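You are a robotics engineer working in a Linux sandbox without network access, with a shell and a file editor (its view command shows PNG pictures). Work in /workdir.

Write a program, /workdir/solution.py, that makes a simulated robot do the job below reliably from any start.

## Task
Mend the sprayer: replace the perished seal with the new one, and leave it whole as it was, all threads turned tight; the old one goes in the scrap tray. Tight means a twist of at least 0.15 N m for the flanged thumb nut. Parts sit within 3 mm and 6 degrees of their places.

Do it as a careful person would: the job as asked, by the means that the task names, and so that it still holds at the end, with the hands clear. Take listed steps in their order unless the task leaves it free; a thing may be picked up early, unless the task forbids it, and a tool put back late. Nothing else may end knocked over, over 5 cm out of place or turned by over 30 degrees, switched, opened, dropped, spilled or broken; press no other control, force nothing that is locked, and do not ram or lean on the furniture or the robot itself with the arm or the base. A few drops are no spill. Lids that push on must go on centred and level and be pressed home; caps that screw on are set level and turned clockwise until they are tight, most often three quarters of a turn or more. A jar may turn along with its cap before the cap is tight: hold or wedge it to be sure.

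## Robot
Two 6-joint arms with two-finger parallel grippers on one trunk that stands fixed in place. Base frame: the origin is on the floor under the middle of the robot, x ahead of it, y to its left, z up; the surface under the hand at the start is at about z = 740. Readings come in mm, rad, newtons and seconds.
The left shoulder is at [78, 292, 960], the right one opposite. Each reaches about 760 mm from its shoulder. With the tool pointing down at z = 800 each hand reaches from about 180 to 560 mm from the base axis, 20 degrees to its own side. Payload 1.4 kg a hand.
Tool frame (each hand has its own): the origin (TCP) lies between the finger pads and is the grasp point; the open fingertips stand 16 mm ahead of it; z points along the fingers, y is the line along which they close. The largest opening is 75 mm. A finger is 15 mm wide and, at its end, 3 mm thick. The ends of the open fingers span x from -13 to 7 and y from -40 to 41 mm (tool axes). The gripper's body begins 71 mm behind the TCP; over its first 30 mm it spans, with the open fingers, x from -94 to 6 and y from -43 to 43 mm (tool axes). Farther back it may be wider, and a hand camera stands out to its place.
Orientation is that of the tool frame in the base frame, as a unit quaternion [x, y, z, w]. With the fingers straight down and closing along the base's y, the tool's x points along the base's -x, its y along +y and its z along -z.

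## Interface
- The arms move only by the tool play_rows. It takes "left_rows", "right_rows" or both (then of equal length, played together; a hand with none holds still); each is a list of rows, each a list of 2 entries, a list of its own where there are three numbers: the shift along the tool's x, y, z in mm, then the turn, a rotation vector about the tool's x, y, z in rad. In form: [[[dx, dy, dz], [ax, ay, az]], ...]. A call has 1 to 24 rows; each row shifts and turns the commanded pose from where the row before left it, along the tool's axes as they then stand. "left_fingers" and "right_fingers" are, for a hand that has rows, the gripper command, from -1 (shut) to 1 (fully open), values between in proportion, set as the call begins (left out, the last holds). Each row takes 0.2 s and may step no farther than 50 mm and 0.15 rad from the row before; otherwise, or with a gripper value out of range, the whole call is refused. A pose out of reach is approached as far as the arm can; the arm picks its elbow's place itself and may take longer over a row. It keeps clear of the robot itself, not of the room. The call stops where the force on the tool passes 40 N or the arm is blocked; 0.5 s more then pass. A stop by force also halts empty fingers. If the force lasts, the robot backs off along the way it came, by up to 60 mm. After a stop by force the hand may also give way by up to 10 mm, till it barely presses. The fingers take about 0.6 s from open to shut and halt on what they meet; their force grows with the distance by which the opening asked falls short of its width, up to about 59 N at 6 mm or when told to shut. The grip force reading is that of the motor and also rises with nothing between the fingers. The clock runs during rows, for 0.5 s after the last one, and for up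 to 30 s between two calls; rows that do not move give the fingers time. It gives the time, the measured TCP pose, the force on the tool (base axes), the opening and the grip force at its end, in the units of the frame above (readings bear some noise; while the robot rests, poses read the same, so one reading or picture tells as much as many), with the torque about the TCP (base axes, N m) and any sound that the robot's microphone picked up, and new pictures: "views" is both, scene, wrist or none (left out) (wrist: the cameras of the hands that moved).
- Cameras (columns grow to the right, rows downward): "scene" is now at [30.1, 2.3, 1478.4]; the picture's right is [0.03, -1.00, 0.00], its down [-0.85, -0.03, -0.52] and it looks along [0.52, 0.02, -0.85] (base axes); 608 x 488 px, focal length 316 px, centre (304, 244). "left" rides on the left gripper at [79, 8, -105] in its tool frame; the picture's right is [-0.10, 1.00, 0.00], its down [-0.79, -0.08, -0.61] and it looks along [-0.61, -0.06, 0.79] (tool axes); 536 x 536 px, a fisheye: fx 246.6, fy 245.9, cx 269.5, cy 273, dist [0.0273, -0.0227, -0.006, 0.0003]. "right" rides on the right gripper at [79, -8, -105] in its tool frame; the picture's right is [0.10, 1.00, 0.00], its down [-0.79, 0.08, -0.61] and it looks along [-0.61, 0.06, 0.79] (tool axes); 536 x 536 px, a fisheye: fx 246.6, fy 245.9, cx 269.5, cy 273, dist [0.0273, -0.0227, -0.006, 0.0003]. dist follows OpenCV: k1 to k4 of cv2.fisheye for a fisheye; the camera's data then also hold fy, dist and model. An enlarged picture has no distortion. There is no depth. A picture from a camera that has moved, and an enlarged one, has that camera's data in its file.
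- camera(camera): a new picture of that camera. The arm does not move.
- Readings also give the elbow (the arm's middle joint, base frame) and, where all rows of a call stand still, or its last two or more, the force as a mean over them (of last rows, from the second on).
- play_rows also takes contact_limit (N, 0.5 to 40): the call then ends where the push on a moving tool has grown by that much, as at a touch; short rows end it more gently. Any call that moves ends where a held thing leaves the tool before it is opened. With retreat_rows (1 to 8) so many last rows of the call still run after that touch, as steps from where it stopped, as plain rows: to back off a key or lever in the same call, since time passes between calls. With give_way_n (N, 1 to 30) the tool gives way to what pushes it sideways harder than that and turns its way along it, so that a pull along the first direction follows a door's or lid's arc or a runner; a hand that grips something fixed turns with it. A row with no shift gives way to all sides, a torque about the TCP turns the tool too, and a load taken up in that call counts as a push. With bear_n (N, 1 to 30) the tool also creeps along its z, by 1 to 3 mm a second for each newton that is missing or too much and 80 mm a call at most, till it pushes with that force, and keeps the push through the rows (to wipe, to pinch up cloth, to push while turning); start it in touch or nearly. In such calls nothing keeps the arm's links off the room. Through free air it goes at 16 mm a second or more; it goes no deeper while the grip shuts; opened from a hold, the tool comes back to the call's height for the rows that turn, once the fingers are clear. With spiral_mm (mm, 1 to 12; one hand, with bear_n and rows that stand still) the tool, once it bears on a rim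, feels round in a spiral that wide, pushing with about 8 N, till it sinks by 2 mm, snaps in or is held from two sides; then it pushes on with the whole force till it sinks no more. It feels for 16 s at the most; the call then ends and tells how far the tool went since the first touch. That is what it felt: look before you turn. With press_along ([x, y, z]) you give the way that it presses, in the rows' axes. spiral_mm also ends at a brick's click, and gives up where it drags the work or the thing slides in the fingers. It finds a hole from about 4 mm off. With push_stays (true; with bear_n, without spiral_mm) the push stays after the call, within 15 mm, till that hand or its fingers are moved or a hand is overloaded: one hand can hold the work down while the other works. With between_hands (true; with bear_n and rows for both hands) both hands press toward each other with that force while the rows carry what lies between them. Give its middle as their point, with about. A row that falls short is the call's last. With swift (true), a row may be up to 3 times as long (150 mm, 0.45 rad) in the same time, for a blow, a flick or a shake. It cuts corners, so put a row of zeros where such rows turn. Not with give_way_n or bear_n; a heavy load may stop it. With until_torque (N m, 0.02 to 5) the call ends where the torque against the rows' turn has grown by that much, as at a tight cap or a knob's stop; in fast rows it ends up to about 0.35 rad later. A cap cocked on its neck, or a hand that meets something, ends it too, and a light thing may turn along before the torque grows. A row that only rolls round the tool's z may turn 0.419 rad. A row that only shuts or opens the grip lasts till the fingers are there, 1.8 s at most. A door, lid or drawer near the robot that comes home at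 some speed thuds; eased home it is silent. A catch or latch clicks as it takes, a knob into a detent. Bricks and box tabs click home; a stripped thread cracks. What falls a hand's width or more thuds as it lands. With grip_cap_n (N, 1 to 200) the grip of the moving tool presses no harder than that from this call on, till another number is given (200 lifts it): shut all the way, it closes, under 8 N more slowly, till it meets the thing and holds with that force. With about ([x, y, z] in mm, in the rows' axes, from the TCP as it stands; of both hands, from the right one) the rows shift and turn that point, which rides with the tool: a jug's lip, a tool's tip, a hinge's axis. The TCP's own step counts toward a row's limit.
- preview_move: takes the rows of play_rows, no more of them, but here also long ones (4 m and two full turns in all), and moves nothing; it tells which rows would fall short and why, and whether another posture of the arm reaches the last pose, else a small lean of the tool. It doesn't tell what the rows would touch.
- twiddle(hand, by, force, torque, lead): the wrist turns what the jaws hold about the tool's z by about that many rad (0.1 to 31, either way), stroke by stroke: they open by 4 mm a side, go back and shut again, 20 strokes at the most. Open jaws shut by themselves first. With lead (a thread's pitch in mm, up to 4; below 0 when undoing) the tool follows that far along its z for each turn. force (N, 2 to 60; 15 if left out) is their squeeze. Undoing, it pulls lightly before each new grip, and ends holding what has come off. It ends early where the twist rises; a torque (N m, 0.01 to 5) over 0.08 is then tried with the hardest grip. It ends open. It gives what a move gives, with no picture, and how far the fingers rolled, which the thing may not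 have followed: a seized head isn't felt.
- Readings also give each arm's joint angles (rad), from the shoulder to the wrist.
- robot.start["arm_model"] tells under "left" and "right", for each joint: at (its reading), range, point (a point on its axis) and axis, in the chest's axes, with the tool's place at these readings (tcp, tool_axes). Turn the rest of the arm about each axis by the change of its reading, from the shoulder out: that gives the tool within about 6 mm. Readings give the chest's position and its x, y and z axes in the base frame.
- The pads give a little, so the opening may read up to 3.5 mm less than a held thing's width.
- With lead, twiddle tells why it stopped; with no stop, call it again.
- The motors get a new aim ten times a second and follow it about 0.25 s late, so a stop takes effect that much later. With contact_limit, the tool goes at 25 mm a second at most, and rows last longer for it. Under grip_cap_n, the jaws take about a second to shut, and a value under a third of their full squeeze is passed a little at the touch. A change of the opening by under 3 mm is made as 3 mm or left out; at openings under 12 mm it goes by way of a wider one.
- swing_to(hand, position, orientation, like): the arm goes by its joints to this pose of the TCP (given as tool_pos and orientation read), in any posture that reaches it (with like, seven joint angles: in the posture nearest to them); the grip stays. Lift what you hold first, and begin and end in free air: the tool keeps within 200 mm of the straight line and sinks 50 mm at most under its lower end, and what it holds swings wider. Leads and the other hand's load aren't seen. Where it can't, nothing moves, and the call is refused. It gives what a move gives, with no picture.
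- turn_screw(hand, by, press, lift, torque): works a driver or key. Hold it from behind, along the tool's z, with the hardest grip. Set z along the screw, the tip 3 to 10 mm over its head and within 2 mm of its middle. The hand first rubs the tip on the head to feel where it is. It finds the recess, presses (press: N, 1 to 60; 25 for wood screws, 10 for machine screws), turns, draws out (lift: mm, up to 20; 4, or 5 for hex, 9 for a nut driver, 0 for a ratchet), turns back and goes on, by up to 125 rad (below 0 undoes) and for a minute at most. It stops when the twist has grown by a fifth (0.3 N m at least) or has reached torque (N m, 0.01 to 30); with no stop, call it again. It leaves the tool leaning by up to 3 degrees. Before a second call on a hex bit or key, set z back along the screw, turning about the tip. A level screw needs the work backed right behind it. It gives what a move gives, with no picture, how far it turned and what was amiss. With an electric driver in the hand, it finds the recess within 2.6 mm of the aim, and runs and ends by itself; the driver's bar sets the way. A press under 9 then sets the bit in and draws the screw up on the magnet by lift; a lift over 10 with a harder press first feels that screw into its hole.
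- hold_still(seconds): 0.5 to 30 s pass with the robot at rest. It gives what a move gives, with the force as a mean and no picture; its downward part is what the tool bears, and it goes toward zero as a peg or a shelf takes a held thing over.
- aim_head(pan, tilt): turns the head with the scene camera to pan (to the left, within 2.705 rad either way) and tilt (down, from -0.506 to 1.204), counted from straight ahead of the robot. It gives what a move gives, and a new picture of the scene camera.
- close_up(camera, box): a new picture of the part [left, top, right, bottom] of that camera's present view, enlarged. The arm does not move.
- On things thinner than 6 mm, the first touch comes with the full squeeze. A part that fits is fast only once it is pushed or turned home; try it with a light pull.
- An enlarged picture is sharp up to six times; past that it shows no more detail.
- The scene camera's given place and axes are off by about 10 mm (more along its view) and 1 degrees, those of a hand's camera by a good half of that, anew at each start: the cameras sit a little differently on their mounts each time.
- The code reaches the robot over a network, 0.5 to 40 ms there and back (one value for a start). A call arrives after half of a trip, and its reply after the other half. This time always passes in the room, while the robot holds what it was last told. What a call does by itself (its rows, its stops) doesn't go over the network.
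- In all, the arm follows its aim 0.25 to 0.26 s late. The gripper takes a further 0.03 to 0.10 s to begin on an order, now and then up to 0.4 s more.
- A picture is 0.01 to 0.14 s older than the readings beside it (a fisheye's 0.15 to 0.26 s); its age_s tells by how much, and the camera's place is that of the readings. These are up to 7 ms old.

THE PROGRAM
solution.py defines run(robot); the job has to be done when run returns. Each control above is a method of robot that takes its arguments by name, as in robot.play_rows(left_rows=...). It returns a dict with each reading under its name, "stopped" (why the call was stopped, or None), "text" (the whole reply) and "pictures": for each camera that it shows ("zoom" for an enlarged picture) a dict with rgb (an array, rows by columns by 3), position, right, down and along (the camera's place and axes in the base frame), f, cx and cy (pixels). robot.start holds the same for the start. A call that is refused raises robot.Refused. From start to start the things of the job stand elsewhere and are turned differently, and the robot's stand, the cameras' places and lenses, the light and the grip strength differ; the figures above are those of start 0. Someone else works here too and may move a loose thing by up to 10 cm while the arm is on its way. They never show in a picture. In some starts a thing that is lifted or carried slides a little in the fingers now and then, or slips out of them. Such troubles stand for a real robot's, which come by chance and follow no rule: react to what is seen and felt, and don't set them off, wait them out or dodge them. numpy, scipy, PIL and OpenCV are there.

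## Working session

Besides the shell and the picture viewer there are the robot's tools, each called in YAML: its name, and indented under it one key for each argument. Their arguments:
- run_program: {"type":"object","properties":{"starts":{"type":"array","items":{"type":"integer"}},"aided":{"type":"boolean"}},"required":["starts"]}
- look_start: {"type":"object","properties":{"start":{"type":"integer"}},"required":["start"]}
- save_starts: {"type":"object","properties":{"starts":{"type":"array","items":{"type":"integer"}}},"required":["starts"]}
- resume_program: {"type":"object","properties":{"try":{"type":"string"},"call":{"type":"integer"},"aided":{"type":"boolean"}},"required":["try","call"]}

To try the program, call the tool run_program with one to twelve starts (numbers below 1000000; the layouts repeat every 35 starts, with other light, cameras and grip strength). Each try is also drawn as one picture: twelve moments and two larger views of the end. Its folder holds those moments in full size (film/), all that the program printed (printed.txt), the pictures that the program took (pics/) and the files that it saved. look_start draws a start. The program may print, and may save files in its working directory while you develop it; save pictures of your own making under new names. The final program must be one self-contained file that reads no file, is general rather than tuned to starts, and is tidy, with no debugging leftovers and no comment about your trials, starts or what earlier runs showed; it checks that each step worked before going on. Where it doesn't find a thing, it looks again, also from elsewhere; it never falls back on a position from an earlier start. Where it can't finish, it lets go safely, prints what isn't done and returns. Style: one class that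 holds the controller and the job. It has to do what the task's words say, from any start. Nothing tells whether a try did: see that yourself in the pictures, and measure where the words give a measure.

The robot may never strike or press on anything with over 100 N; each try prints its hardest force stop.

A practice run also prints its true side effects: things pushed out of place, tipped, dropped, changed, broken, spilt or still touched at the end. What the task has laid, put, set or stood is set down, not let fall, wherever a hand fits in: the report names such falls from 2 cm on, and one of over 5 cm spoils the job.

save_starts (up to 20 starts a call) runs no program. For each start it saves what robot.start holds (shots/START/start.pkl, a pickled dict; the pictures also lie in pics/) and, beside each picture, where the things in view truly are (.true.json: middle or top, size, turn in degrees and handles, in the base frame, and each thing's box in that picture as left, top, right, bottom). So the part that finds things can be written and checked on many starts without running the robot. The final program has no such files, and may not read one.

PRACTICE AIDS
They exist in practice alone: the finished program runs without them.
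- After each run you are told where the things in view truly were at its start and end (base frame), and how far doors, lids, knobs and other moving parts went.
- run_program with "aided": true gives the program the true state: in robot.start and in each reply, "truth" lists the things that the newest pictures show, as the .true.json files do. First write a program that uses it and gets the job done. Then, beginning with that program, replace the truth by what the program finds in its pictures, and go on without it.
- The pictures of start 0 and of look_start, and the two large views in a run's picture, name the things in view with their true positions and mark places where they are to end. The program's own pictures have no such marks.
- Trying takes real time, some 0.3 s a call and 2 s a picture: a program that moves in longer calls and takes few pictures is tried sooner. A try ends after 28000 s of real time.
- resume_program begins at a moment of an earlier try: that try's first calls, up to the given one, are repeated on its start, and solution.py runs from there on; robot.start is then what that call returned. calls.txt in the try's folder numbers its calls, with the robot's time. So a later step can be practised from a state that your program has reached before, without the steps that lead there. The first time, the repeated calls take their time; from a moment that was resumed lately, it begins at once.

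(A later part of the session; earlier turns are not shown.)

```bash
cd /workdir && cat src/c_1find.py src/c_2hand.py src/dev.py src/z_run.py
```

```text
    # ------------------------------------------------------------------ finding loose things

    def observe(self, hand, at, radius=48):
        whole = self.look(hand)
        return [whole, self.zoom(hand, whole, np.asarray(at, float), radius)]

    def tint(self, view, points):
        """The colour along each row of points, whatever its brightness."""
        colour = np.log(self.sample(view["image"], self.project(view, points)) + 6)
        return np.median(colour[..., [0, 2]] - colour[..., [1]], axis=1)

    def off_tint(self, view, name, places, turn=np.eye(3)):
        """How far the colour at each place is from a part's own; 1 is the most that light explains."""
        part = self.parts[name]
        patch = self.circle(*part["patch"])[0][::5] @ turn.T
        tolerance = 0.24 + 0.3 * np.linalg.norm(part["tint"])
        return np.linalg.norm(self.tint(view, places[:, None] + patch) - part["tint"], axis=1) / tolerance

    def fit_part(self, view, name, guesses, doubt, span=0.04, blocked=(), squash=1.0):
        """Fit a part near one of the guesses; gives its pose, or None if it is not there."""
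        shape, middle = self.part_shape(name, blocked, squash), self.parts[name]["height"] / 2 * UP
        sight = self.unit(self.apply(guesses[0], middle) - view["eye"])
        guesses = [self.nudged(guess, sight * depth) for guess in guesses for depth in (-5, 0, 5)]
        pose, share = max((self.fit([view], shape, guess, (2, 1.5, 1, 0.7, 0.5), middle, doubt)
                           for guess in self.sweep(view, shape, guesses, middle, span, 0.005)),
                          key=lambda fit: fit[1])
        off_tint = self.off_tint(view, name, pose[None, :3, 3], pose[:3, :3] * (1, squash, 1))[0]
        return pose if share > 0.6 and off_tint < 1 else None

    def either_way_up(self, name, find):
        """The pose that find gives for a part taken as upright, or else as upside down, which it then counts as."""
        for part in filter(None, (PARTS[name], UPTURNED.get(name))):
            self.parts[name] = part
            pose = find()
            if pose is not None:
                return pose
        self.parts[name] = PARTS[name]
        return None

    def fit_lying(self, view, name, at):
        """Fit a part that lies near a point, flat or else leaning on something; gives its pose, or None."""
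        flat = [self.pose(at=at), self.pose(at=at + 10 * UP)]
        leaning = [self.pose(0.28 * way, at + 5 * UP) for way in self.circle(1, 0)[0][::2]]
        for guesses, tilt in ((flat, 0.03), (leaning, 0.15)):
            pose = self.either_way_up(
                name, lambda: self.fit_part(view, name, guesses, (30, 30, 10, tilt, tilt, 0.01), 0.1))
            if pose is not None:
                return pose
        return None

    @staticmethod
    def on_plate(at):
        return bool((np.abs(at[:2]) < PLATE).all())

    def tinted_places(self, view, name, centre, span, wrong):
        """The places within span of a point that have a thing's colour, but for those known to be wrong."""
        grid = np.arange(-span, span + 1, 3.0)
        places = centre + np.stack([*np.meshgrid(grid, grid), np.zeros((len(grid),) * 2)], -1).reshape(-1, 3)
        keep = self.shows(view, self.project(view, places)) & (self.off_tint(view, name, places) < 1)
        keep &= ~self.hidden(places + 5 * UP, view["eye"], [(-1, 26, 0, 110)])
        taken = [(pose[:3, 3], 28) for other, pose in self.lying.items() if other not in (name, "tray")]
        for at, radius in taken + [(at, 15) for at in wrong]:
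            keep &= np.linalg.norm(places[:, :2] - at[:2], axis=1) > radius
        return places[keep]

    def spot_tray(self, view, centre, span):
        """The tray's pose from its red outline, which is its rim on the far sides and its foot on the near ones."""
        part, eye = PARTS["tray"], view["eye"]
        grid = np.arange(-span - 100, span + 101, 2.0)
        image, shown = self.top_view(view, centre[0] + grid, centre[1] + grid, part["height"])
        red = shown & (image[..., 0] + 6 > 2 * (image[..., 1:].max(-1) + 6))
        red = cv2.morphologyEx(red.astype(np.uint8), cv2.MORPH_OPEN, np.ones((3, 3)))
        for outline in cv2.findContours(red, cv2.RETR_EXTERNAL, cv2.CHAIN_APPROX_SIMPLE)[0]:
            points = centre[:2] + grid[outline[:, 0, ::-1]] - eye[:2]
            yaw = np.radians(cv2.minAreaRect(points.astype(np.float32))[2])
            axes = self.pose(yaw * UP)[:2, :2]
            sides = np.array([(points @ axes).max(0), (-points @ axes).max(0)]) + 1
            sides[sides < 0] *= eye[2] / (eye[2] - part["height"])
            if np.abs(sides.sum(0) - 2 * part["radius"]).max() < 12 and cv2.contourArea(outline) > 2500:
                return self.pose(yaw * UP, np.r_[eye[:2] + axes @ (sides[0] - sides[1]) / 2, 0])
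        return None

    def spot(self, view, name, centre, span, wrong=()):
        """The pose of a thing that lies within span of a point, roughly, or None."""
        if name == "tray":
            return self.spot_tray(view, centre, span)
        return self.either_way_up(name, lambda: self.spot_part(view, name, centre, span, wrong))

    def spot_part(self, view, name, centre, span, wrong):
        shape, places = self.part_shape(name), self.tinted_places(view, name, centre, span, wrong)
        if not len(places):
            return None
        field = self.edge_field(view, max(1.0, 1.8 * view["f"][0] / np.linalg.norm(centre - view["eye"])))
        points, tangents = (column[::1 + len(column) // 120] for column in shape(view["eye"] - np.median(places, 0)))
        merit, fits = self.agreement(view, field, places[:, None] + points, tangents), []
        middle, doubt = self.parts[name]["height"] / 2 * UP, (30, 30, 10, 0.15, 0.15, 0.2)
        for _ in range(3):
            best = places[merit.argmax()]
            pose, share = self.fit([view], shape, self.pose(at=best), (5, 4, 4, 3, 3, 2, 2, 1.5, 1), middle, doubt)
            z = 14 if self.on_plate(best) else 4
            if share > 0.62 and abs(pose[2, 3] - z) < 10 + 0.06 * view["eye"][2]:
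                fits.append((share, self.at_height(view, pose[:3, 3], z)))
            merit[np.linalg.norm(places - best, axis=1) < 12] = -1
        fits.sort(key=lambda fit: -fit[0])
        return next((self.pose(at=at) for _, at in fits if self.off_tint(view, name, at[None])[0] < 1), None)

    def search(self, name, near, wrong=()):
        """Look for a thing all over the bench: with the head's camera, then with those of the hands."""
        nearest = 70 - self.ahead(self.hand, np.zeros(3))
        tiles = [np.array([max(x, nearest), y, 4.0]) for x in (-260, -100, 60) for y in range(-400, 401, 160)]
        tiles.sort(key=lambda tile: np.linalg.norm(tile - near))
        self.use(None)
        whole = self.look("scene")
        for tile in tiles:
            if len(self.tinted_places(whole, name, tile, 90, wrong)):
                view = self.zoom("scene", whole, tile, 100 + self.parts[name]["radius"])
                pose = self.spot(view, name, tile, 90, wrong)
                if pose is not None:
                    return pose
        for tile in tiles:
            for hand in sorted(HANDS, key=lambda hand: hand != self.hand):
                above = self.lookout(hand, self.stance((min(tile[0], 0), tile[1], 190), self.heading(hand, tile), 0.1))
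                if self.reaches(hand, above):
                    self.use(hand)
                    self.travel(hand, above)
                    pose = self.spot(self.look(hand), name, tile, 110, wrong)
                    if pose is not None:
                        return pose
                    break
        raise Unfinished(f"the {name} was not found")

    def bare_places(self, view):
        """Places on the table or the spares board round which the view shows nothing lying."""
        x, y = np.arange(-230, 130, 2.5), np.arange(-330, 420, 2.5)
        image, shown = self.top_view(view, x, y, 3)
        grid = np.stack([*np.meshgrid(x, y, indexing="ij"), np.zeros(shown.shape)], -1)
        colour = cv2.GaussianBlur(np.log(image + 10), (0, 0), 0.8)
        rough = np.hypot(*np.gradient(colour, axis=(0, 1))).max(-1) > 0.035
        places = []
        for z, tint in BARE_TINTS.items():
            bare = shown & ~rough & (np.linalg.norm(colour[..., [0, 2]] - colour[..., [1]] - tint, axis=-1) < 0.3)
            if z == 0:
                regions = cv2.connectedComponents(bare.astype(np.uint8), connectivity=4)[1]
                bare = np.isin(regions, regions[bare & (np.abs(grid[..., :2]) < np.add(PLATE, 30)).all(-1)])
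            room = 2.5 * cv2.distanceTransform(np.pad(bare, 1).astype(np.uint8), cv2.DIST_L2, 5)[1:-1, 1:-1]
            places += list(grid[::4, ::4][room[::4, ::4] > 38] + z * UP)
        return places

    # ------------------------------------------------------------------ keeping clear

    def obstacles(self):
        """What stands on the bench: pose, half sizes of a rectangle, a radius round it, and the top."""
        things = {"valve": (np.eye(4), (0, 0), 30, STEM_TOP + 12 * ("nut" in self.stack)),
                  "plate": (np.eye(4), PLATE, 0, 16),
                  "handle": (self.pose(at=(0, -55, 0)), (10, 60), 15, 58)}
        for name, pose in self.lying.items():
            part, half = self.parts[name], 50 if name == "tray" else 0
            things[name] = pose, (half, half), part["radius"] - half, pose[2, 3] + part["height"]
        return things

    def clearance(self, points, but=()):
        """How near the points come to anything on the bench but the things named."""
        least = np.inf
        for name, (pose, half, radius, top) in self.obstacles().items():
            if name not in but:
                local = self.apply(self.inverse(pose), points)[:, :2]
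                beside = np.linalg.norm(np.maximum(np.abs(local) - half, 0), axis=1) - radius
                least = min(least, np.maximum(beside, points[:, 2] - top).min())
        return least

    def hull(self, hand, opening):
        """Points round the hand, its camera and what it holds, in the tool's frame."""
        shares = np.mgrid[0:1:5j, 0:1:3j, 0:1:2j].reshape(3, -1).T
        boxes = self.hand_boxes(opening) + [((0, -25, -150), (100, 25, -88))]
        points = [low + shares * np.subtract(high, low) for low, high in boxes]
        if self.held[hand]:
            name, pose = self.held[hand]
            points.append(self.apply(pose, self.circle(self.parts[name]["radius"], 0)[0][::4]))
        return np.vstack(points)

    def raised(self, hand, pose, height):
        """The pose raised to a height, leaning as much more as the arm needs to reach it."""
        pose, heading = self.nudged(pose, max(0, height - pose[2, 3]) * UP), self.heading(hand, pose[:3, 3])
        axis = np.array([np.sin(heading), -np.cos(heading), 0])
        leaning = (self.nudged(pose, turn=lean * axis) for lean in np.arange(0, 0.6, 0.06))
        return next((other for other in leaning if self.reaches(hand, other)), pose)

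    def travel(self, hand, goal):
        """Go to a pose by way of the lowest height at which the hand clears everything."""
        hull = self.hull(hand, self.now[hand + "_grip_width"])
        for _ in range(3):
            start, ends = self.tool(hand), []
            if np.linalg.norm(self.gap(goal, start) * (1, 1, 0, 100, 100, 100)) > 10:
                for height in range(65, 220, 15):
                    ends = [self.raised(hand, pose, height) for pose in (start, goal)]
                    path = self.line_of_poses(hand, *ends, 25)
                    if (all(self.clearance(self.apply(pose, hull)) > 14 for pose in path)
                            and self.clear_of_body(hand, *ends)):
                        break
            if self.move(hand, *ends, goal):
                return
            self.move(hand, self.nudged(self.tool(hand), 25 * UP), speed=15)
        raise Unfinished(f"the {hand} hand's way is blocked")

    def lookout(self, hand, pose):
        """The pose, moved ahead and up as far as the camera needs to see past the robot's platform."""
        short = max(0, -self.ahead(hand, self.apply(pose, CAMERA)))
        return self.raised(hand, self.nudged(pose, short * self.room[:3, 0]), pose[2, 3] + short)

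    def park(self, hand):
        """Take a hand out of the way, to its own side and high above the table."""
        goal = self.base[hand] @ self.stance((280, SIDE[hand] * 410, TABLE_Z + 260), 0, 0)
        if self.tool(hand)[2, 2] > -0.5:
            self.bend(hand, goal)
        self.travel(hand, goal)

    def use(self, hand):
        """Give the bench to one hand, or to none."""
        if self.active not in (None, hand):
            self.park(self.active)
        self.active = hand
        if hand and not self.sightings[hand]:
            self.calibrate(hand)

    def pinch(self, at, heading, lean):
        """The tool pose whose fingers stand round an upright axis, with their lowest corners at a point."""
        tool = self.stance((0, 0, 0), heading, lean)
        corner = 3.2 * np.cos(lean) + max(3.6 * np.sin(lean), -5.5 * np.sin(lean))
        return self.nudged(tool, at + corner * UP - self.apply(tool, PINCH))

    def holding(self, hand, at, heading):
        """The tool pose that keeps the held part level, with its foot at a point."""
        pose, tool = self.held[hand][1], self.stance((0, 0, 0), heading, 0)
        axis = (tool @ pose)[:3, 2]
        tool = self.nudged(tool, turn=self.unit(np.cross(axis, UP)) * np.arccos(min(1.0, axis[2])))
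        return self.nudged(tool, at - (tool @ pose)[:3, 3])

    def held_at(self, hand):
        """Where the foot of the held part is."""
        return (self.tool(hand) @ self.held[hand][1])[:3, 3]

    def best_heading(self, hand, at, pose_at, name, least=-np.inf, but=()):
        """The heading in reach at which the hand has the most room round a part, or None."""
        opening = self.parts[name]["grip"][1] + 17
        own, hull, options = self.heading(hand, at), self.hull(hand, opening), []
        for turn in np.arange(-1.5, 1.6, 0.15):
            tool = pose_at(own + turn)
            room = self.clearance(self.apply(tool, hull), (name, *but))
            if room > least and abs(own + turn) < 2.2:
                options.append((min(room, 16) - 2 * abs(turn), own + turn, tool))
        forward, wider = self.room[:3, 0], max(0, opening - self.now[hand + "_grip_width"]) / 2
        for _, heading, tool in sorted(options, key=lambda option: -option[0]):
            spare = 10 + wider * abs(tool[:3, 1] @ forward)
            poses = self.nudged(tool, 70 * UP), self.nudged(tool, -spare * forward - 8 * UP)
            aloft = (self.raised(hand, pose, 170) for pose in (self.tool(hand), tool))
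            if all(self.reaches(hand, pose) for pose in poses) and self.clear_of_body(hand, *aloft, *poses):
                return heading
        return None

    def in_range(self, hand, at, lean):
        """Whether a hand that faces a place comes down to it with this lean."""
        return self.reaches(hand, self.pinch(at + 70 * UP, self.heading(hand, at), lean))

    def grip_heading(self, hand, name, at, lean, least=-np.inf):
        """The best heading to grip a part that lies at a place, with at least this much room, or None."""
        tips, under = at + self.parts[name]["grip"][0] * UP, ["plate"] * self.on_plate(at)
        return self.best_heading(hand, at, lambda heading: self.pinch(tips, heading, lean), name, least, under)

    # ------------------------------------------------------------------ the grip

    def grip(self, hand, name, hard=False):
        """Shut the fingers on a part; tells whether the opening then is the part's width."""
        _, width, force = self.parts[name]["grip"]
        return self.parts[name]["least"] < self.fingers(hand, 0, HARD_GRIP if hard else force) < width + 1.5

    def release(self, hand, name):
        """Open the fingers wide enough for a part, and wider than whatever they are shut on."""
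        self.held[hand] = None
        opening, width = self.parts[name]["grip"][1] + 17, self.now[hand + "_grip_width"]
        if self.now[hand + "_grasp_force"] > 5:
            opening = max(opening, width + 8)
        if abs(width - opening) > 3:
            self.fingers(hand, opening)

    def sight_held(self, hand, views):
        """See how the held part sits in the fingers; tells whether it is seen there."""
        name, in_hand = self.held[hand]
        tool, width = self.tool(hand), self.parts[name]["grip"][1]
        squash = min(1.0, (self.now[hand + "_grip_width"] + 0.8) / width) if self.parts[name].get("soft") else 1.0
        level = tool @ self.pose((0, np.arctan2(in_hand[0, 2], in_hand[2, 2]), 0), in_hand[:3, 3])
        guesses = [self.nudged(level, turn=tool[:3, 1] * tilt, about=self.apply(tool, PINCH))
                   for tilt in (0, -0.2, 0.2)]
        pose = self.fit_part(views[1], name, guesses, (10, 10, 10, 0.1, 0.1, 0.01), 0.06, squash=squash)
        if pose is None or np.linalg.norm(pose[:3, 3] - level[:3, 3]) > 10:
            return False
        self.held[hand] = name, self.inverse(tool) @ pose
        for view in views:
            view["solids"].append((self.inverse(view["pose"]) @ pose, [
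                (-1, outer + 1, bottom - 1, top + 1) for _, outer, bottom, top in self.parts[name]["tubes"]], ()))
        return True

    def lower(self, hand, goal, beyond=9):
        """Let the tool down toward a pose until it is borne, and ease off; gives its height over the pose."""
        height = aim = self.tool(hand)[2, 3] - goal[2, 3]
        while aim > -beyond and height - aim < (3 if height < 3 else 6):
            aim -= np.clip(aim - 1, 3, 9)
            self.move(hand, self.nudged(goal, aim * UP), speed=8, free=False)
            height = self.tool(hand)[2, 3] - goal[2, 3]
        self.move(hand, self.nudged(goal, (height + 1) * UP), speed=8, free=False)
        return height

import pickle, time, sys, traceback, os
np.set_printoptions(precision=2, suppress=True, linewidth=200)
LOG = open('dbg.txt', 'w') if __name__ != 'offline' else sys.stdout
def P(*a): print(*a, file=LOG, flush=True)
class Dev(SprayerJob):
    n = 0
    def call(self, name, **kw):
        r = super().call(name, **kw); self.n += 1
        if r.get('stopped'): P('  STOPPED', self.n, name, r['stopped'])
        if 'out of reach' in r['text'] and name != 'preview_move': P('  SHORT', self.n, [l for l in r['text'].split('\n') if 'out of reach' in l])
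        if name == 'preview_move' and "robot's body" not in r['text'] and 'every row' not in r['text']: P('  PREVIEW', self.n, 'active', self.active, len(list(kw.values())[0]), r['text'])
        extra = [l for l in r['text'].split('\n') if 'sound' in l or 'microphone' in l or 'heard' in l]
        if extra: P('  SOUND', self.n, extra)
        if r.get('truth'): self.truth = {t['name']: t for t in r['truth'] if 'centre' in t} | {k: v for k, v in getattr(self, 'truth', {}).items() if k not in [t['name'] for t in r['truth']]}
        return r
    def st(self, h, tag=''):
        T = self.tool(h)
        P(f'[{self.n} t{self.now["time_s"]}]', tag, h[0], T[:3, 3], 'lag', np.round((self.aim[h] - self.joints(h)) * 1e3), 'F', self.now[h + '_force'], 'T', self.now[h + '_ft_torque'], 'w', self.now[h + '_grip_width'], self.now[h + '_grasp_force'])
    def keep(self, tag, **kw):
        def slim(v):
            if isinstance(v, dict) and 'image' in v: return {k: (x.astype(np.float16) if k == 'image' else x) for k, x in v.items() if not callable(x)}
            if isinstance(v, list): return [slim(x) for x in v]
            return v
        os.makedirs('k', exist_ok=True)
        pickle.dump({k: slim(v) for k, v in kw.items()} | dict(stack=list(self.stack), tag=tag), open(f'k/{self.n:04d}_{tag}.pkl', 'wb'))
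    def state(self, fn='state.pkl'):
        pickle.dump({k: v for k, v in self.__dict__.items() if k not in ('robot', 'now')}, open(fn, 'wb')); P('state', fn, 'at call', self.n)
    def load(self, fn):
        self.__dict__.update(pickle.load(open(fn, 'rb')))
        old = getattr(self, 'parts', PARTS)
        self.parts = {n: UPTURNED[n] if n in UPTURNED and old[n]['grip'][1] == UPTURNED[n]['grip'][1] else PARTS[n] for n in PARTS}
def resume(robot, fn):
    j = Dev.__new__(Dev); j.load(fn); j.robot = robot; j.now = robot.start; return j
NM={'nut':'flanged thumb nut','ring':'bumper ring','face':'spray face','strainer':'gauze strainer','old seal':'perished seal','new seal':'new seal','tray':'scrap tray'}
def _tr(self,name):
    T=getattr(self,'truth',{})
    if NM[name] not in T or 'spray valve stand' not in T: return ''
    t=T[NM[name]]; s=T['spray valve stand']['centre']
    return f"true {[t['centre'][0]-s[0],t['centre'][1]-s[1]-21,t['centre'][2]-740-PARTS[name]['height']/2]} tilt {t['tilt']} yaw {t['yaw']}"
Dev.tr=_tr
def _observe(self,hand,at,radius=48):
    vs=SprayerJob.observe(self,hand,at,radius)
    self.keep('obs',views=vs,tool=self.tool(hand),truth=dict(getattr(self,'truth',{})),held=self.held[hand],hand=hand,lying=dict(self.lying)); return vs
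Dev.observe=_observe
def _fit(self,*a,**k):
    r=SprayerJob.fit(self,*a,**k); self.shares=getattr(self,'shares',[])[-30:]+[r[1]]; return r
Dev.fit=_fit
def _fp(self,view,name,guesses,*a,**k):
    self.shares=[0]; T=SprayerJob.fit_part(self,view,name,guesses,*a,**k)
    P(f'   [{self.n}] fit',name+('' if self.parts[name] is PARTS[name] else ' UP'),'q%.2f'%max(self.shares),None if T is None else (T[:3,3],np.degrees(T[:2,2])),'guess',guesses[0][:3,3],self.tr(name)); return T
Dev.fit_part=_fp
def _ss(self,hand,views):
    self.shares=[0]; a=self.tool(hand); ok=SprayerJob.sight_stand(self,hand,views)
    P(f'   [{self.n}] stand',hand[0],ok,'n%d'%(len(self.shares)-1),'q%.2f'%max(self.shares),self.gap(self.tool(hand),a)*[1,1,1,57,57,57],'trim',self.trim[hand][:3,3]); return ok
Dev.sight_stand=_ss
def _fg(self,hand,opening,force=None):
    w=SprayerJob.fingers(self,hand,opening,force)
    if force or 50<opening<57: self.st(hand,f'fingers {opening} {force}')
    return w
Dev.fingers=_fg

def _wrap(nm, show=True, save=False):
    f=getattr(SprayerJob,nm)
    def g(self,*a,**k):
        brief=[x if isinstance(x,str) else np.round(x,2).tolist() if isinstance(x,float) or (isinstance(x,np.ndarray) and x.ndim==1) else '.' for x in a]
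        if save: self.state(f'st{self.n:04d}_{nm}.pkl')
        t=time.process_time(); n=self.n; r=f(self,*a,**k)
        rr=np.round(r[:3,3],1).tolist() if isinstance(r,np.ndarray) and r.ndim==2 else round(float(r),1) if isinstance(r,float) else r
        P(f'[{n}-{self.n} t{self.now["time_s"]}] {nm}',*brief,'->',rr)
        return r
    setattr(Dev,nm,g)
for _nm in ('search','spot','lower','set_down','thread_on','seated','comes_away','take_lying','sight_on_stem','find_stand','find_fingers','calibrate','lift_off','take_offered','bend'):
    _wrap(_nm)
for _nm in ('remove','mount_part','scrap','screw_on','turn_over'): _wrap(_nm,save=True)
for _nm in ('locate','fetch','put_on','tighten','prepare','let_go'): _wrap(_nm)
_wrap('unscrew',save=True)
def _ch(self,target=None):
    SprayerJob.choose_hand(self,target); P('choose',self.hand,self.lean,np.round(self.stroke,2),round(self.facing,2),'stem',self.inverse(self.room)[:3,3])
Dev.choose_hand=_ch
def _tw(self):
    t=SprayerJob.twist(self); P('     twist',t,'at %.2f'%self.bearing(self.hand,self.tool(self.hand)),'w',self.now[self.hand+'_grip_width']); return t
Dev.twist=_tw
def _lg(self):
    P(traceback.format_exc()); SprayerJob.let_go(self)
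Dev.let_go=_lg
def _loc(self,name,at):
    self.st(self.active,'LOCATE '+name); self.look('scene'); P('   ',self.tr(name)); SprayerJob.locate(self,name,at); P('   located',name in self.stack,self.lying.get(name,np.eye(4))[:3,3],self.tr(name))
Dev.locate=_loc
def _sw(self,z,heading,rise=0.,rate=.14,free=True,**o):
    r=SprayerJob.swing(self,z,heading,rise,rate,free,**o)
    if not free: self.st(self.hand,f'swing z{z:.1f} to {heading:.2f} at {self.bearing(self.hand,self.tool(self.hand)):.2f} {r}')
    return r
Dev.swing=_sw


def run(robot):
    SprayerJob(robot).mend()
```

```bash
cd /workdir && sed -n 1,290p src/c_3steps.py
```

```text
    # ------------------------------------------------------------------ getting ready

    def stroke_ends(self, hand, lean):
        """The headings between which a hand can turn about the stem, or None if it cannot work there."""
        own = self.heading(hand, (0, 0, 0))
        if not all(self.reaches(hand, self.pinch(z * UP, own, lean)) for z in (75, 190)):
            return None
        ends = [own, own]
        for end, step in enumerate((-0.1, 0.1)):
            while (abs(ends[end] - own) < 1.55 and abs(ends[end]) < 2.1
                   and self.reaches(hand, self.pinch(165 * UP, ends[end] + step, lean))):
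                ends[end] += step
        return tuple(ends)

    def best_hand(self, target=None):
        """The hand and lean for the stem, with the ends of its stroke: long strokes, little lean, a target in range."""
        def merit(option):
            hand, lean, (low, high) = option
            return (high - low - 3 * lean + 0.7 * (hand == "left") + 0.3 * (hand == self.active)
                    + 9 * (target is not None and self.in_range(hand, target, lean - 0.04)))

        options = [(hand, lean, self.stroke_ends(hand, lean)) for hand in HANDS for lean in (0.18, 0.27, 0.36, 0.45)]
        options = [option for option in options if option[2]]
        if not options:
            raise Unfinished("the sprayer is out of reach")
        return max(options, key=merit)

    def choose_hand(self, target=None):
        """Give the work on the stem to the best hand; its reach is known well only once it is calibrated."""
        self.hand, self.lean, self.stroke = self.best_hand(target)
        calibrated = bool(self.sightings[self.hand])
        self.use(self.hand)
        self.facing = self.heading(self.hand, (0, 0, 0))
        if not calibrated:
            self.choose_hand(target)

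    def calibrate(self, hand):
        """Learn where a hand's camera and its tool truly are, from its fingertips and from the stand."""
        own, mounted = self.heading(hand, (0, 0, 0)), False
        self.fingers(hand, 75)
        for back, z, turn, lean in ((110, 240, 0, 0.1), (60, 225, 0, 0.3), (30, 200, 0.5, 0.35), (30, 200, -0.5, 0.35),
                                    (150, 215, 0.3, 0.3), (150, 215, -0.3, 0.3)):
            poses = (self.stance((-far * np.cos(own), -far * np.sin(own), z), own + turn, lean)
                     for far in range(back, 400, 30))
            pose = next((pose for pose in poses if self.reaches(hand, pose)), None)
            if pose is None or len(self.sightings[hand]) == 3:
                continue
            self.travel(hand, pose)
            mounted = mounted or self.find_fingers(hand)
            if mounted:
                self.sight_stand(hand, self.observe(hand, 120 * UP))
        if not self.sightings[hand]:
            raise Unfinished(f"the {hand} hand's camera could not be calibrated")

    def prepare(self):
        """Find the stand, the new seal, the tray and a place that both hands reach."""
        for hand in HANDS:
            self.park(hand)
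        for pan, tilt in ((0, 0.9), (0.3, 1.0), (-0.3, 1.0), (None, None)):
            if self.find_stand():
                break
            if pan is None:
                raise Unfinished("the sprayer was not found")
            self.call("aim_head", pan=pan, tilt=tilt)
        for name in ("new seal", "tray"):
            self.lying[name] = self.search(name, np.zeros(3))
        main, lean, _ = self.best_hand()
        leans = {hand: lean if hand == main else 0.25 for hand in HANDS}
        self.handover = next((at for at in self.free_places(self.look("scene"), "new seal")
                              if all(self.in_range(hand, at, lean - 0.08) for hand, lean in leans.items())
                              and all(self.grip_heading(hand, "new seal", at, lean, 12) is not None
                                      for hand, lean in leans.items())), None)

    # ------------------------------------------------------------------ lying parts

    def hover(self, hand, name, lean, room):
        """Bring a hand over a lying part; gives its heading there, or None if it cannot grip it that way."""
        at = self.lying[name][:3, 3]
        if self.grip_heading(hand, name, at, lean, room) is None:
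            return None
        self.use(hand)  # a preview names one hindrance only, so ask again with the other arm out of the way
        heading = self.grip_heading(hand, name, at, lean, room)
        if heading is not None:
            self.release(hand, name)
            above = self.pinch(at + (self.parts[name]["height"] + 24) * UP, heading, lean)
            with suppress(Unfinished):
                self.travel(hand, self.lookout(hand, above))
                return heading
        return None

    def approach(self, hand, name, lean, room):
        """Hover over a lying part and see exactly where it is; gives the pose that grips it, if in reach."""
        wrong = []
        for _ in range(8):
            part, at = self.parts[name], self.lying[name][:3, 3]
            heading = self.hover(hand, name, lean, room)
            if heading is None:
                return None
            views = self.observe(hand, at + part["height"] / 2 * UP, 52)
            pose = self.fit_lying(views[1], name, at)
            if pose is None:
                wrong.append(at)
                pose = self.spot(views[0], name, at, 140, wrong)
            elif np.linalg.norm(pose[:3, 3] - at) < 16 and self.parts[name] is part:
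                self.lying[name] = pose
                return self.pinch(self.apply(pose, part["grip"][0] * UP), heading, lean)
            self.lying[name] = self.search(name, at, wrong) if pose is None else pose
        raise Unfinished(f"the {name} was not found")

    def take_lying(self, hand, name, lean, room):
        """Pick a part up from where it lies; tells whether the hand reaches it with this much room."""
        for attempt in range(4):
            tool = self.approach(hand, name, lean, room)
            if tool is None:
                return False
            self.settle(hand, self.nudged(tool, (self.parts[name]["height"] + 2) * UP), 1.5, tries=2)
            down = self.settle(hand, tool, 1.0, speed=10, tries=4)
            propped = attempt > 0 and self.tool(hand)[2, 3] - tool[2, 3] < 6  # a finger may stand on the plate
            if (down or propped) and self.grip(hand, name):
                self.held[hand] = name, self.inverse(self.tool(hand)) @ self.lying[name]
                lifted = self.nudged(tool, 22 * UP)
                self.move(hand, lifted, self.lookout(hand, lifted), speed=12)
                if self.sight_held(hand, self.observe(hand, self.held_at(hand))):
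                    del self.lying[name]
                    return True
                self.move(hand, lifted, self.nudged(tool, 2 * UP), speed=12)
            self.release(hand, name)
            self.move(hand, self.nudged(tool, 30 * UP), speed=15)
        raise Unfinished(f"the {name} could not be picked up")

    def set_down(self, hand, at, heading):
        """Stand the held part at a place and let go; tells whether the place bore it at the right height."""
        name, goal = self.held[hand][0], self.holding(hand, at, heading)
        goal = self.nudged(goal, max(0, at[2] - self.apply(goal, FINGERTIP)[2]) * UP)
        self.travel(hand, self.nudged(goal, 18 * UP))
        borne = -11 < self.lower(hand, goal, 15) < 13
        if borne:
            self.lying[name] = self.pose(at=np.r_[self.held_at(hand)[:2], at[2]])
            self.release(hand, name)
        self.move(hand, self.nudged(goal, 32 * UP), speed=15)
        return borne

    def free_places(self, view, name, handing_over=False):
        """Places with room for a part, the handiest first; one is kept free for handing parts over."""
        def cost(at):
            apart = np.inf if self.handover is None else np.linalg.norm(at - self.handover)
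            if handing_over and apart < np.inf:
                return apart
            cramped = max(0, 140 - self.ahead(self.hand, at)) + max(0, at[0] - 20)
            return np.linalg.norm(at) + 4 * cramped + 300 * (apart < 75)

        places = [at for at in self.bare_places(view) if self.clearance(at[None]) > self.parts[name]["radius"] + 14]
        places = sorted((at for at in places if name != "nut" or at[2] == 0), key=cost)
        while places:
            at = places[0]
            places = [other for other in places if np.linalg.norm(other - at) > 18]
            yield at

    def lay_down(self, hand, taker, lean):
        """Lay the held part on a bare place from which a hand can take it again with this lean."""
        name = self.held[hand][0]
        for camera in (hand, "scene", hand):
            if camera == "scene":
                self.park(hand)
            for at in self.free_places(self.look(camera), name, taker != hand):
                if not self.in_range(taker, at, lean):
                    continue
                heading = self.best_heading(hand, at, lambda h: self.holding(hand, at, h), name, 9)
                if heading is None or self.grip_heading(taker, name, at, lean, 9) is None:
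                    continue
                if self.set_down(hand, at, heading):
                    return self.check_lying(hand, name)
        raise Unfinished(f"there is no room to lay the {name} down")

    def check_lying(self, hand, name):
        """See that a part lies where the hand has just left it, or else find it."""
        at = self.lying[name][:3, 3]
        views = self.observe(hand, at + self.parts[name]["height"] / 2 * UP)
        pose = self.fit_lying(views[1], name, at)
        if pose is None:
            self.locate(name, at)
        else:
            self.lying[name] = pose

    def locate(self, name, at):
        """Find a part that has gone astray from a point: on the stem, close by or anywhere."""
        self.lying.pop(name, None)
        self.parts[name] = PARTS[name]
        if np.linalg.norm(at[:2]) > 45 or self.sight_on_stem(name) is None:
            near = np.array([at[0], at[1], 4.0])
            pose = self.spot(self.look(self.active), name, near, 140)
            self.lying[name] = self.search(name, near) if pose is None else pose

    def meeting(self, giver):
        """The pose in which a hand holds a part out for the other, high between the arms, with its free end first."""
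        turn = Rotation.from_euler("ZXZ", SIDE[giver] * np.array([-0.15, np.pi / 2, np.pi / 2])).as_matrix()
        return self.room @ self.pose(turn, (300, 0, TABLE_Z + 370))

    def take_offered(self, hand, name, pose):
        """Grip a part that the other hand holds out at about this pose; tells whether that worked."""
        self.release(hand, name)
        self.bend(hand, pose @ self.pinch(65 * UP, 0, 0))
        for height in (44, 30, self.parts[name]["grip"][0]):
            view = self.observe(hand, self.apply(pose, 10 * UP), 58)[1]
            pose = self.fit_part(view, name, [pose], (30, 30, 30, 0.1, 0.1, 0.1), 0.13)
            if pose is None or not self.settle(hand, pose @ self.pinch(height * UP, 0, 0), 1.0, speed=10):
                return False
        if self.grip(hand, name):
            self.held[hand] = name, self.inverse(self.tool(hand)) @ pose
        else:
            self.release(hand, name)
        return bool(self.held[hand])

    def turn_over(self, giver):
        """Pass an upturned part to the other hand, which takes it by its head."""
        (name, in_hand), taker = self.held[giver], HANDS[giver == "left"]
        self.use(taker)
        self.use(giver)
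        upturned, pose = self.parts[name], self.meeting(giver)
        flip = self.pose((np.pi, 0, 0), upturned["height"] * UP)
        self.bend(giver, pose @ self.pose(-SIDE[giver] * np.pi / 2 * UP) @ flip @ self.inverse(in_hand))
        self.parts[name] = PARTS[name]
        if self.take_offered(taker, name, pose):
            self.release(giver, name)
            self.active = taker
        else:
            self.parts[name] = upturned
        idle = giver if self.active == taker else taker
        self.move(idle, self.tool(idle) @ self.pose(at=-50 * UP), speed=12)
        self.park(idle)
        self.park(self.active)

    def fetch(self, name, hand, lean):
        """Get a lying part into a hand; one that lies out of reach, askew or upside down is first laid down anew."""
        ways = [(hand, lean)] + [(helper, slant) for slant in (0.3, 0.0, 0.55, -0.12, -0.25) for helper in HANDS]
        for _ in range(4):
            way = next((way for room in (-1, -8, -20) for way in ways
                        if self.take_lying(way[0], name, way[1], room)), None)
            if way is None:
                break
            if self.parts[name] is not PARTS[name] and way[1] >= 0:
                self.turn_over(self.active)
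            elif way == ways[0] and (self.tool(hand) @ self.held[hand][1])[2, 2] > np.cos(0.16):
                return
            self.lay_down(self.active, hand, lean)
        raise Unfinished(f"the {name} lies out of reach")

    def tray_heading(self, hand, pose_at):
        at = self.apply(self.lying["tray"], 4 * UP)
        return self.best_heading(hand, at, lambda heading: pose_at(at, heading), "old seal", but=["tray"])

    def scrap(self):
        """Lay the old seal in the tray, with a hand that reaches there."""
        for _ in range(8):
            hand, at = self.active, self.lying["tray"][:3, 3]
            holds = hand and self.held[hand]
            heading = self.tray_heading(hand, lambda at, h: self.holding(hand, at, h)) if holds else None
            if heading is None:
                ways = ((helper, lean) for lean in (0.25, 0.1, 0.5) for helper in HANDS[::-1]
                        if self.tray_heading(helper, lambda at, h: self.pinch(at, h, lean)) is not None)
                helper, lean = next(ways, (None, None))
                if helper is None:
                    break
                if holds:
                    self.lay_down(hand, helper, lean)
                self.fetch("old seal", helper, lean)
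                continue
            self.travel(hand, self.holding(hand, at + 60 * UP, heading))
            tray = self.spot(self.look(hand), "tray", at, 120)
            self.lying["tray"] = self.search("tray", at) if tray is None else tray
            self.use(hand)
            if tray is not None and np.linalg.norm(tray[:2, 3] - at[:2]) < 20:
                if self.set_down(hand, np.r_[tray[:2, 3], 4], heading):
                    self.check_lying(hand, "old seal")
                    return
        raise Unfinished("the tray could not be reached")

    def scrapped(self):
        if "old seal" not in self.lying:
            return False
        return np.abs(self.apply(self.inverse(self.lying["tray"]), self.lying["old seal"][:3, 3])[:2]).max() < 45

    # ------------------------------------------------------------------ parts on the stem

    def over_stem(self, z, heading=None):
        return self.pinch(z * UP, self.facing if heading is None else heading, self.lean)

    def fit_on_stem(self, view, name):
        """Fit a part that sits on the stem or hangs askew on it; gives its pose, or None."""
```

```bash
cd /workdir && sed -n 291,560p src/c_3steps.py
```

```text
        part = self.parts[name]
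        stem = [(-1, 4.8, 0, STEM_TOP - part["seat"])] + [(-1, 20, 0, 10)] * (name == "ring")
        guesses = [self.pose(at=z * UP) for z in (part["seat"], part["seat"] + 7)]
        for tilt, aside, z in part.get("askew", ()):
            for angle in np.arange(0, 2 * np.pi, 0.225 / tilt):
                way = np.array([np.cos(angle), np.sin(angle), 0])
                guesses.append(self.pose(tilt * np.cross(UP, way), aside * way + z * UP))
        return self.fit_part(view, name, guesses, (10, 10, 10, 0.1, 0.1, 0.01), 0.06, stem)

    def sight_on_stem(self, name):
        """Look at the stem; gives the pose of a part that is on it and notes it in the stack, or None."""
        hand, part = self.hand, self.parts[name]
        self.use(hand)
        self.release(hand, name)
        for heading in (self.facing, *self.stroke):
            self.travel(hand, self.over_stem(part["seat"] + part["height"] + (10 if name == "nut" else 22), heading))
            views = self.observe(hand, (part["seat"] + 12) * UP, 50)
            pose = self.fit_on_stem(views[1], name)
            if pose is not None or "askew" not in part:
                break
        seen = None if pose is None else self.inverse(views[1]["pose"]) @ pose
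        self.stack = [other for other in self.stack if other != name] + [name] * (pose is not None)
        if pose is None or pose[2, 2] > STEEP:
            self.sight_stand(hand, views)
        return None if pose is None else views[1]["pose"] @ seen

    def astride(self, name, pose, z):
        """The tool pose that grips a part on the stem at height z; a tilted one is taken by its level diameter."""
        if pose[2, 2] > STEEP:
            return self.over_stem(z)
        turn = (np.arctan2(pose[1, 2], pose[0, 2]) - self.facing + np.pi / 2) % np.pi - np.pi / 2
        middle = self.apply(pose, self.parts[name]["height"] / 2 * UP)
        return self.pinch(np.r_[middle[:2], z], np.clip(self.facing + turn, *self.stroke), self.lean)

    def take_off(self, name):
        """Lift the topmost part off the stem; one that hung askew there is laid down at once.

        The ring collapses as it leaves the stem and then sinks in the grip, so it is taken deep and lifted briskly.
        """
        hand, part, sinks = self.hand, self.parts[name], 8 * (name == "ring")
        height, width, _ = part["grip"]
        for _ in range(4):
            pose = self.sight_on_stem(name)
            if pose is None:
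                return self.locate(name, np.zeros(3))
            if name == "nut" and pose[2, 2] > STEEP:
                return self.unscrew(pose[2, 3])
            slope = pose[:2, 2] * (pose[2, 2] <= STEEP)
            tool = self.astride(name, pose, part["seat"] - 10 if sinks else pose[2, 3] + height)
            self.settle(hand, self.astride(name, pose, pose[2, 3] + part["height"] + 4), 1.5, tries=2)
            if not (self.settle(hand, tool, 0.8, speed=10, tries=5) and self.grip(hand, name)):
                height += 1.5 * np.sign(self.now[hand + "_grip_width"] - width)
            elif self.lift_off(name, pose[2, 3] - sinks, 25 if sinks else 10, slope):
                if slope.any():
                    self.lay_down(hand, hand, self.lean)
                return
        raise Unfinished(f"the {name} could not be lifted off")

    def lift_off(self, name, z, speed, slope=(0, 0)):
        """Draw the gripped part, whose foot is at height z, up along its axis; tells whether it has come clear."""
        hand, tool = self.hand, self.tool(self.hand)
        z -= self.parts[name]["radius"] / 2 * np.linalg.norm(slope)
        self.held[hand] = name, self.inverse(tool) @ self.pose(at=z * UP)
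        self.stack.remove(name)
        self.move(hand, self.nudged(tool, (STEM_TOP + 16 - z) * np.r_[slope, 1]), speed=speed, free=False)
        self.sight_held(hand, self.observe(hand, self.held_at(hand)))
        if self.held_at(hand)[2] > STEM_TOP + 3:
            return True
        self.lower(hand, self.holding(hand, z * UP, self.bearing(hand, tool)), 0)
        self.stack.append(name)
        self.held[hand] = None
        return False

    def align(self):
        """See the held part and the stem in one picture; tells whether both were seen."""
        views = self.observe(self.hand, (STEM_TOP - 4) * UP, 58)
        return self.sight_held(self.hand, views) and self.sight_stand(self.hand, views)

    def thread_on(self):
        """Bring the held part over the stem and feel it in; tells whether it has entered."""
        hand, name = self.hand, self.held[self.hand][0]
        mouth = (PARTS["face"]["seat"] + PARTS["face"]["height"] if name == "ring" else STEM_TOP) * UP
        self.travel(hand, self.holding(hand, (STEM_TOP + 22) * UP, self.facing))
        self.align()
        for attempt, (radius, angle) in enumerate([(0, 0), (0, 0)] + [(2.2, k * 2.4) for k in range(7)]):
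            at = mouth + radius * np.array([np.cos(self.facing + angle), np.sin(self.facing + angle), 0])
            self.settle(hand, self.holding(hand, at + 5 * UP, self.facing), 1.0, 10, 4)
            if attempt % 3 != 2 and not self.align() and attempt < 2:
                continue
            self.settle(hand, self.holding(hand, at + 3 * UP, self.facing), 0.5, 8)
            self.move(hand, self.holding(hand, at - 7 * UP, self.facing), speed=3, free=False)
            if self.held_at(hand)[2] < mouth[2] - 4.5:
                return True
        self.move(hand, self.holding(hand, (STEM_TOP + 22) * UP, self.facing), speed=10)
        return False

    def put_on(self, name):
        """Put the held part on the stem and let it down to its seat."""
        hand = self.hand
        if not self.thread_on():
            self.lay_down(hand, hand, self.lean)
            return
        z = THREAD_TOP if name == "nut" else self.parts[name]["seat"]
        self.lower(hand, self.holding(hand, z * UP, self.facing))
        self.stack.append(name)
        self.held[hand] = None

    def seated(self, name):
        """Look whether a part sits in its place on the stem."""
        pose = self.sight_on_stem(name)
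        return (pose is not None and np.abs(pose[:3, 3] - self.parts[name]["seat"] * UP).max() < 2.5
                and pose[2, 2] > np.cos(0.07))

    # ------------------------------------------------------------------ the nut

    def swing(self, z, heading, rise=0.0, rate=0.14, free=True, **options):
        """Turn the hand about the stem to a heading, with the fingertips at height z."""
        start = self.bearing(self.hand, self.tool(self.hand))
        shares = np.linspace(0, 1, int(abs(heading - start) / rate) + 3)[1:]
        path = [self.over_stem(z + share * rise, start + share * (heading - start)) for share in shares]
        return self.follow(self.hand, path, free, **options)

    def grip_nut(self, z, heading, hard=False):
        """Take a new hold of the nut, whose foot is at height z."""
        hand, z = self.hand, z + PARTS["nut"]["grip"][0]
        for _ in range(3):
            self.release(hand, "nut")
            self.swing(z, heading)
            self.settle(hand, self.over_stem(z, heading), 1.2, tries=3)
            if self.grip(hand, "nut", hard):
                return
            z += 3
        raise Unfinished("the nut could not be gripped")

    def comes_away(self):
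        """Pull lightly at the gripped nut; tells whether it follows."""
        tool = self.tool(self.hand)
        self.move(self.hand, self.nudged(tool, 8 * UP), speed=5, free=False)
        if self.tool(self.hand)[2, 3] - tool[2, 3] > 4:
            return True
        self.move(self.hand, tool, speed=5, free=False)
        return False

    def unscrew(self, z):
        """Turn the nut, whose foot is at height z, off its thread, stroke by stroke, and lift it off."""
        hand, (low, high) = self.hand, self.stroke
        for heading in (high, low):
            self.swing(154, heading)
            self.sight_stand(hand, self.observe(hand, 125 * UP))
        self.move(hand, self.over_stem(z + 7, low), speed=10)
        rise = PITCH * (high - low) / (2 * np.pi)
        for stroke in range(int(14 * PITCH / rise)):
            self.grip_nut(z, low, hard=stroke == 0)
            loose = {"until_torque": TIGHT} if z > PARTS["nut"]["seat"] + 3 else {}
            spun = self.swing(z + 7, high, rise, free=False, **loose)
            z = min(z + rise, THREAD_TOP)
            if (z > THREAD_TOP - 1.2 or not spun) and self.comes_away() and self.lift_off("nut", z + 6, 10):
                self.swing(STEM_TOP + 23, self.facing)
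                return
        raise Unfinished("the nut does not come off")

    def twist(self):
        """The torque against a clockwise turn of the working hand."""
        return self.now[self.hand + "_ft_torque"][2]

    def tighten(self, z, friction):
        """Turn the gripped nut on in small steps; tells whether it bears the full twist."""
        start, twists = self.bearing(self.hand, self.tool(self.hand)), [0.0]
        for turn in np.arange(0.07, 0.95, 0.07):
            self.follow(self.hand, [self.over_stem(z + 7, start - turn)] * 2, free=False)
            twists.append(self.twist() - friction)
            if np.mean(twists[-2:]) > TIGHT:
                return True
        return False

    def screw_on(self):
        """Turn the gripped nut down its thread, stroke by stroke; tells whether it got tight."""
        (low, high), z, seat, idle = self.stroke, THREAD_TOP, PARTS["nut"]["seat"], [0.0]
        fall = PITCH * (high - low) / (2 * np.pi)
        for _ in range(int(12 * PITCH / fall)):
            spun = self.swing(z + 5, low, -fall, free=False, until_torque=TIGHT)
            if spun:
                z = max(z - fall, seat - 1.5)
                idle.append(self.twist())
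            down = not spun or z < seat - 1
            self.grip_nut(max(z, seat), high, hard=down)
            if down and self.tighten(max(z, seat), max(0, np.median(idle))):
                return True
        return False

    # ------------------------------------------------------------------ the job

    def remove(self, name):
        """Get the topmost part off the sprayer and laid down; tells whether it then lies where it should."""
        if name in self.stack:
            self.choose_hand(self.lying["tray"][:3, 3] if name == "old seal" else None)
            self.take_off(name)
        if name == "old seal" and name not in self.stack and not self.scrapped():
            self.scrap()
        elif self.held[self.hand]:
            self.lay_down(self.hand, self.hand, self.lean)
        return self.scrapped() if name == "old seal" else name in self.lying

    def mount_part(self, name):
        """Get a part onto the sprayer; tells whether it then sits in its place."""
        if name in self.stack:
            self.take_off(name)
        elif name in self.lying:
            self.choose_hand(self.lying[name][:3, 3])
            self.fetch(name, self.hand, self.lean)
        if not self.held[self.hand]:
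            return False
        self.put_on(name)
        return name in self.stack and (name != "nut" or self.screw_on()) and self.seated(name)

    def persist(self, step, name):
        """Repeat a step until it has worked, finding the part again whenever it slips from the fingers."""
        setbacks = 0
        for _ in range(7):
            try:
                if step(name):
                    return
            except Dropped:
                hand = self.active
                at = self.held_at(hand)
                self.release(hand, name)
                if self.tool(hand)[2, 3] < 170:
                    self.travel(hand, self.raised(hand, self.tool(hand), 170))
                self.locate(name, at)
            except Unfinished:
                setbacks += 1
                if setbacks == 3:
                    raise
        raise Unfinished(f"the {name} could not be brought to its place")

    def let_go(self):
        """Lay down what the hands hold and take them clear, as far as that can be done."""
        for hand in sorted(HANDS, key=lambda hand: hand != self.active):
            with suppress(Unfinished, Dropped, self.robot.Refused):
                if self.held[hand]:
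                    self.lay_down(hand, hand, self.lean)
            self.held[hand] = None
            with suppress(Unfinished, self.robot.Refused):
                self.fingers(hand, 75)
                self.park(hand)

    def mend(self):
        """Do the whole job, or let go and tell what is left of it."""
        steps = [(self.remove, name, f"take the {name} off") for name in self.stack[::-1]]
        steps += [(self.mount_part, name, f"fit the {name}") for name in ("new seal", *ABOVE_SEAL)]
        try:
            self.prepare()
            while steps:
                self.persist(*steps[0][:2])
                del steps[0]
            self.use(None)
            print("The sprayer is mended and the old seal lies in the scrap tray.")
        except (Unfinished, self.robot.Refused) as trouble:
            print(f"Stopped: {trouble}. Not done: {', '.join(step[2] for step in steps) or 'clear the hands'}.")
            self.let_go()
```

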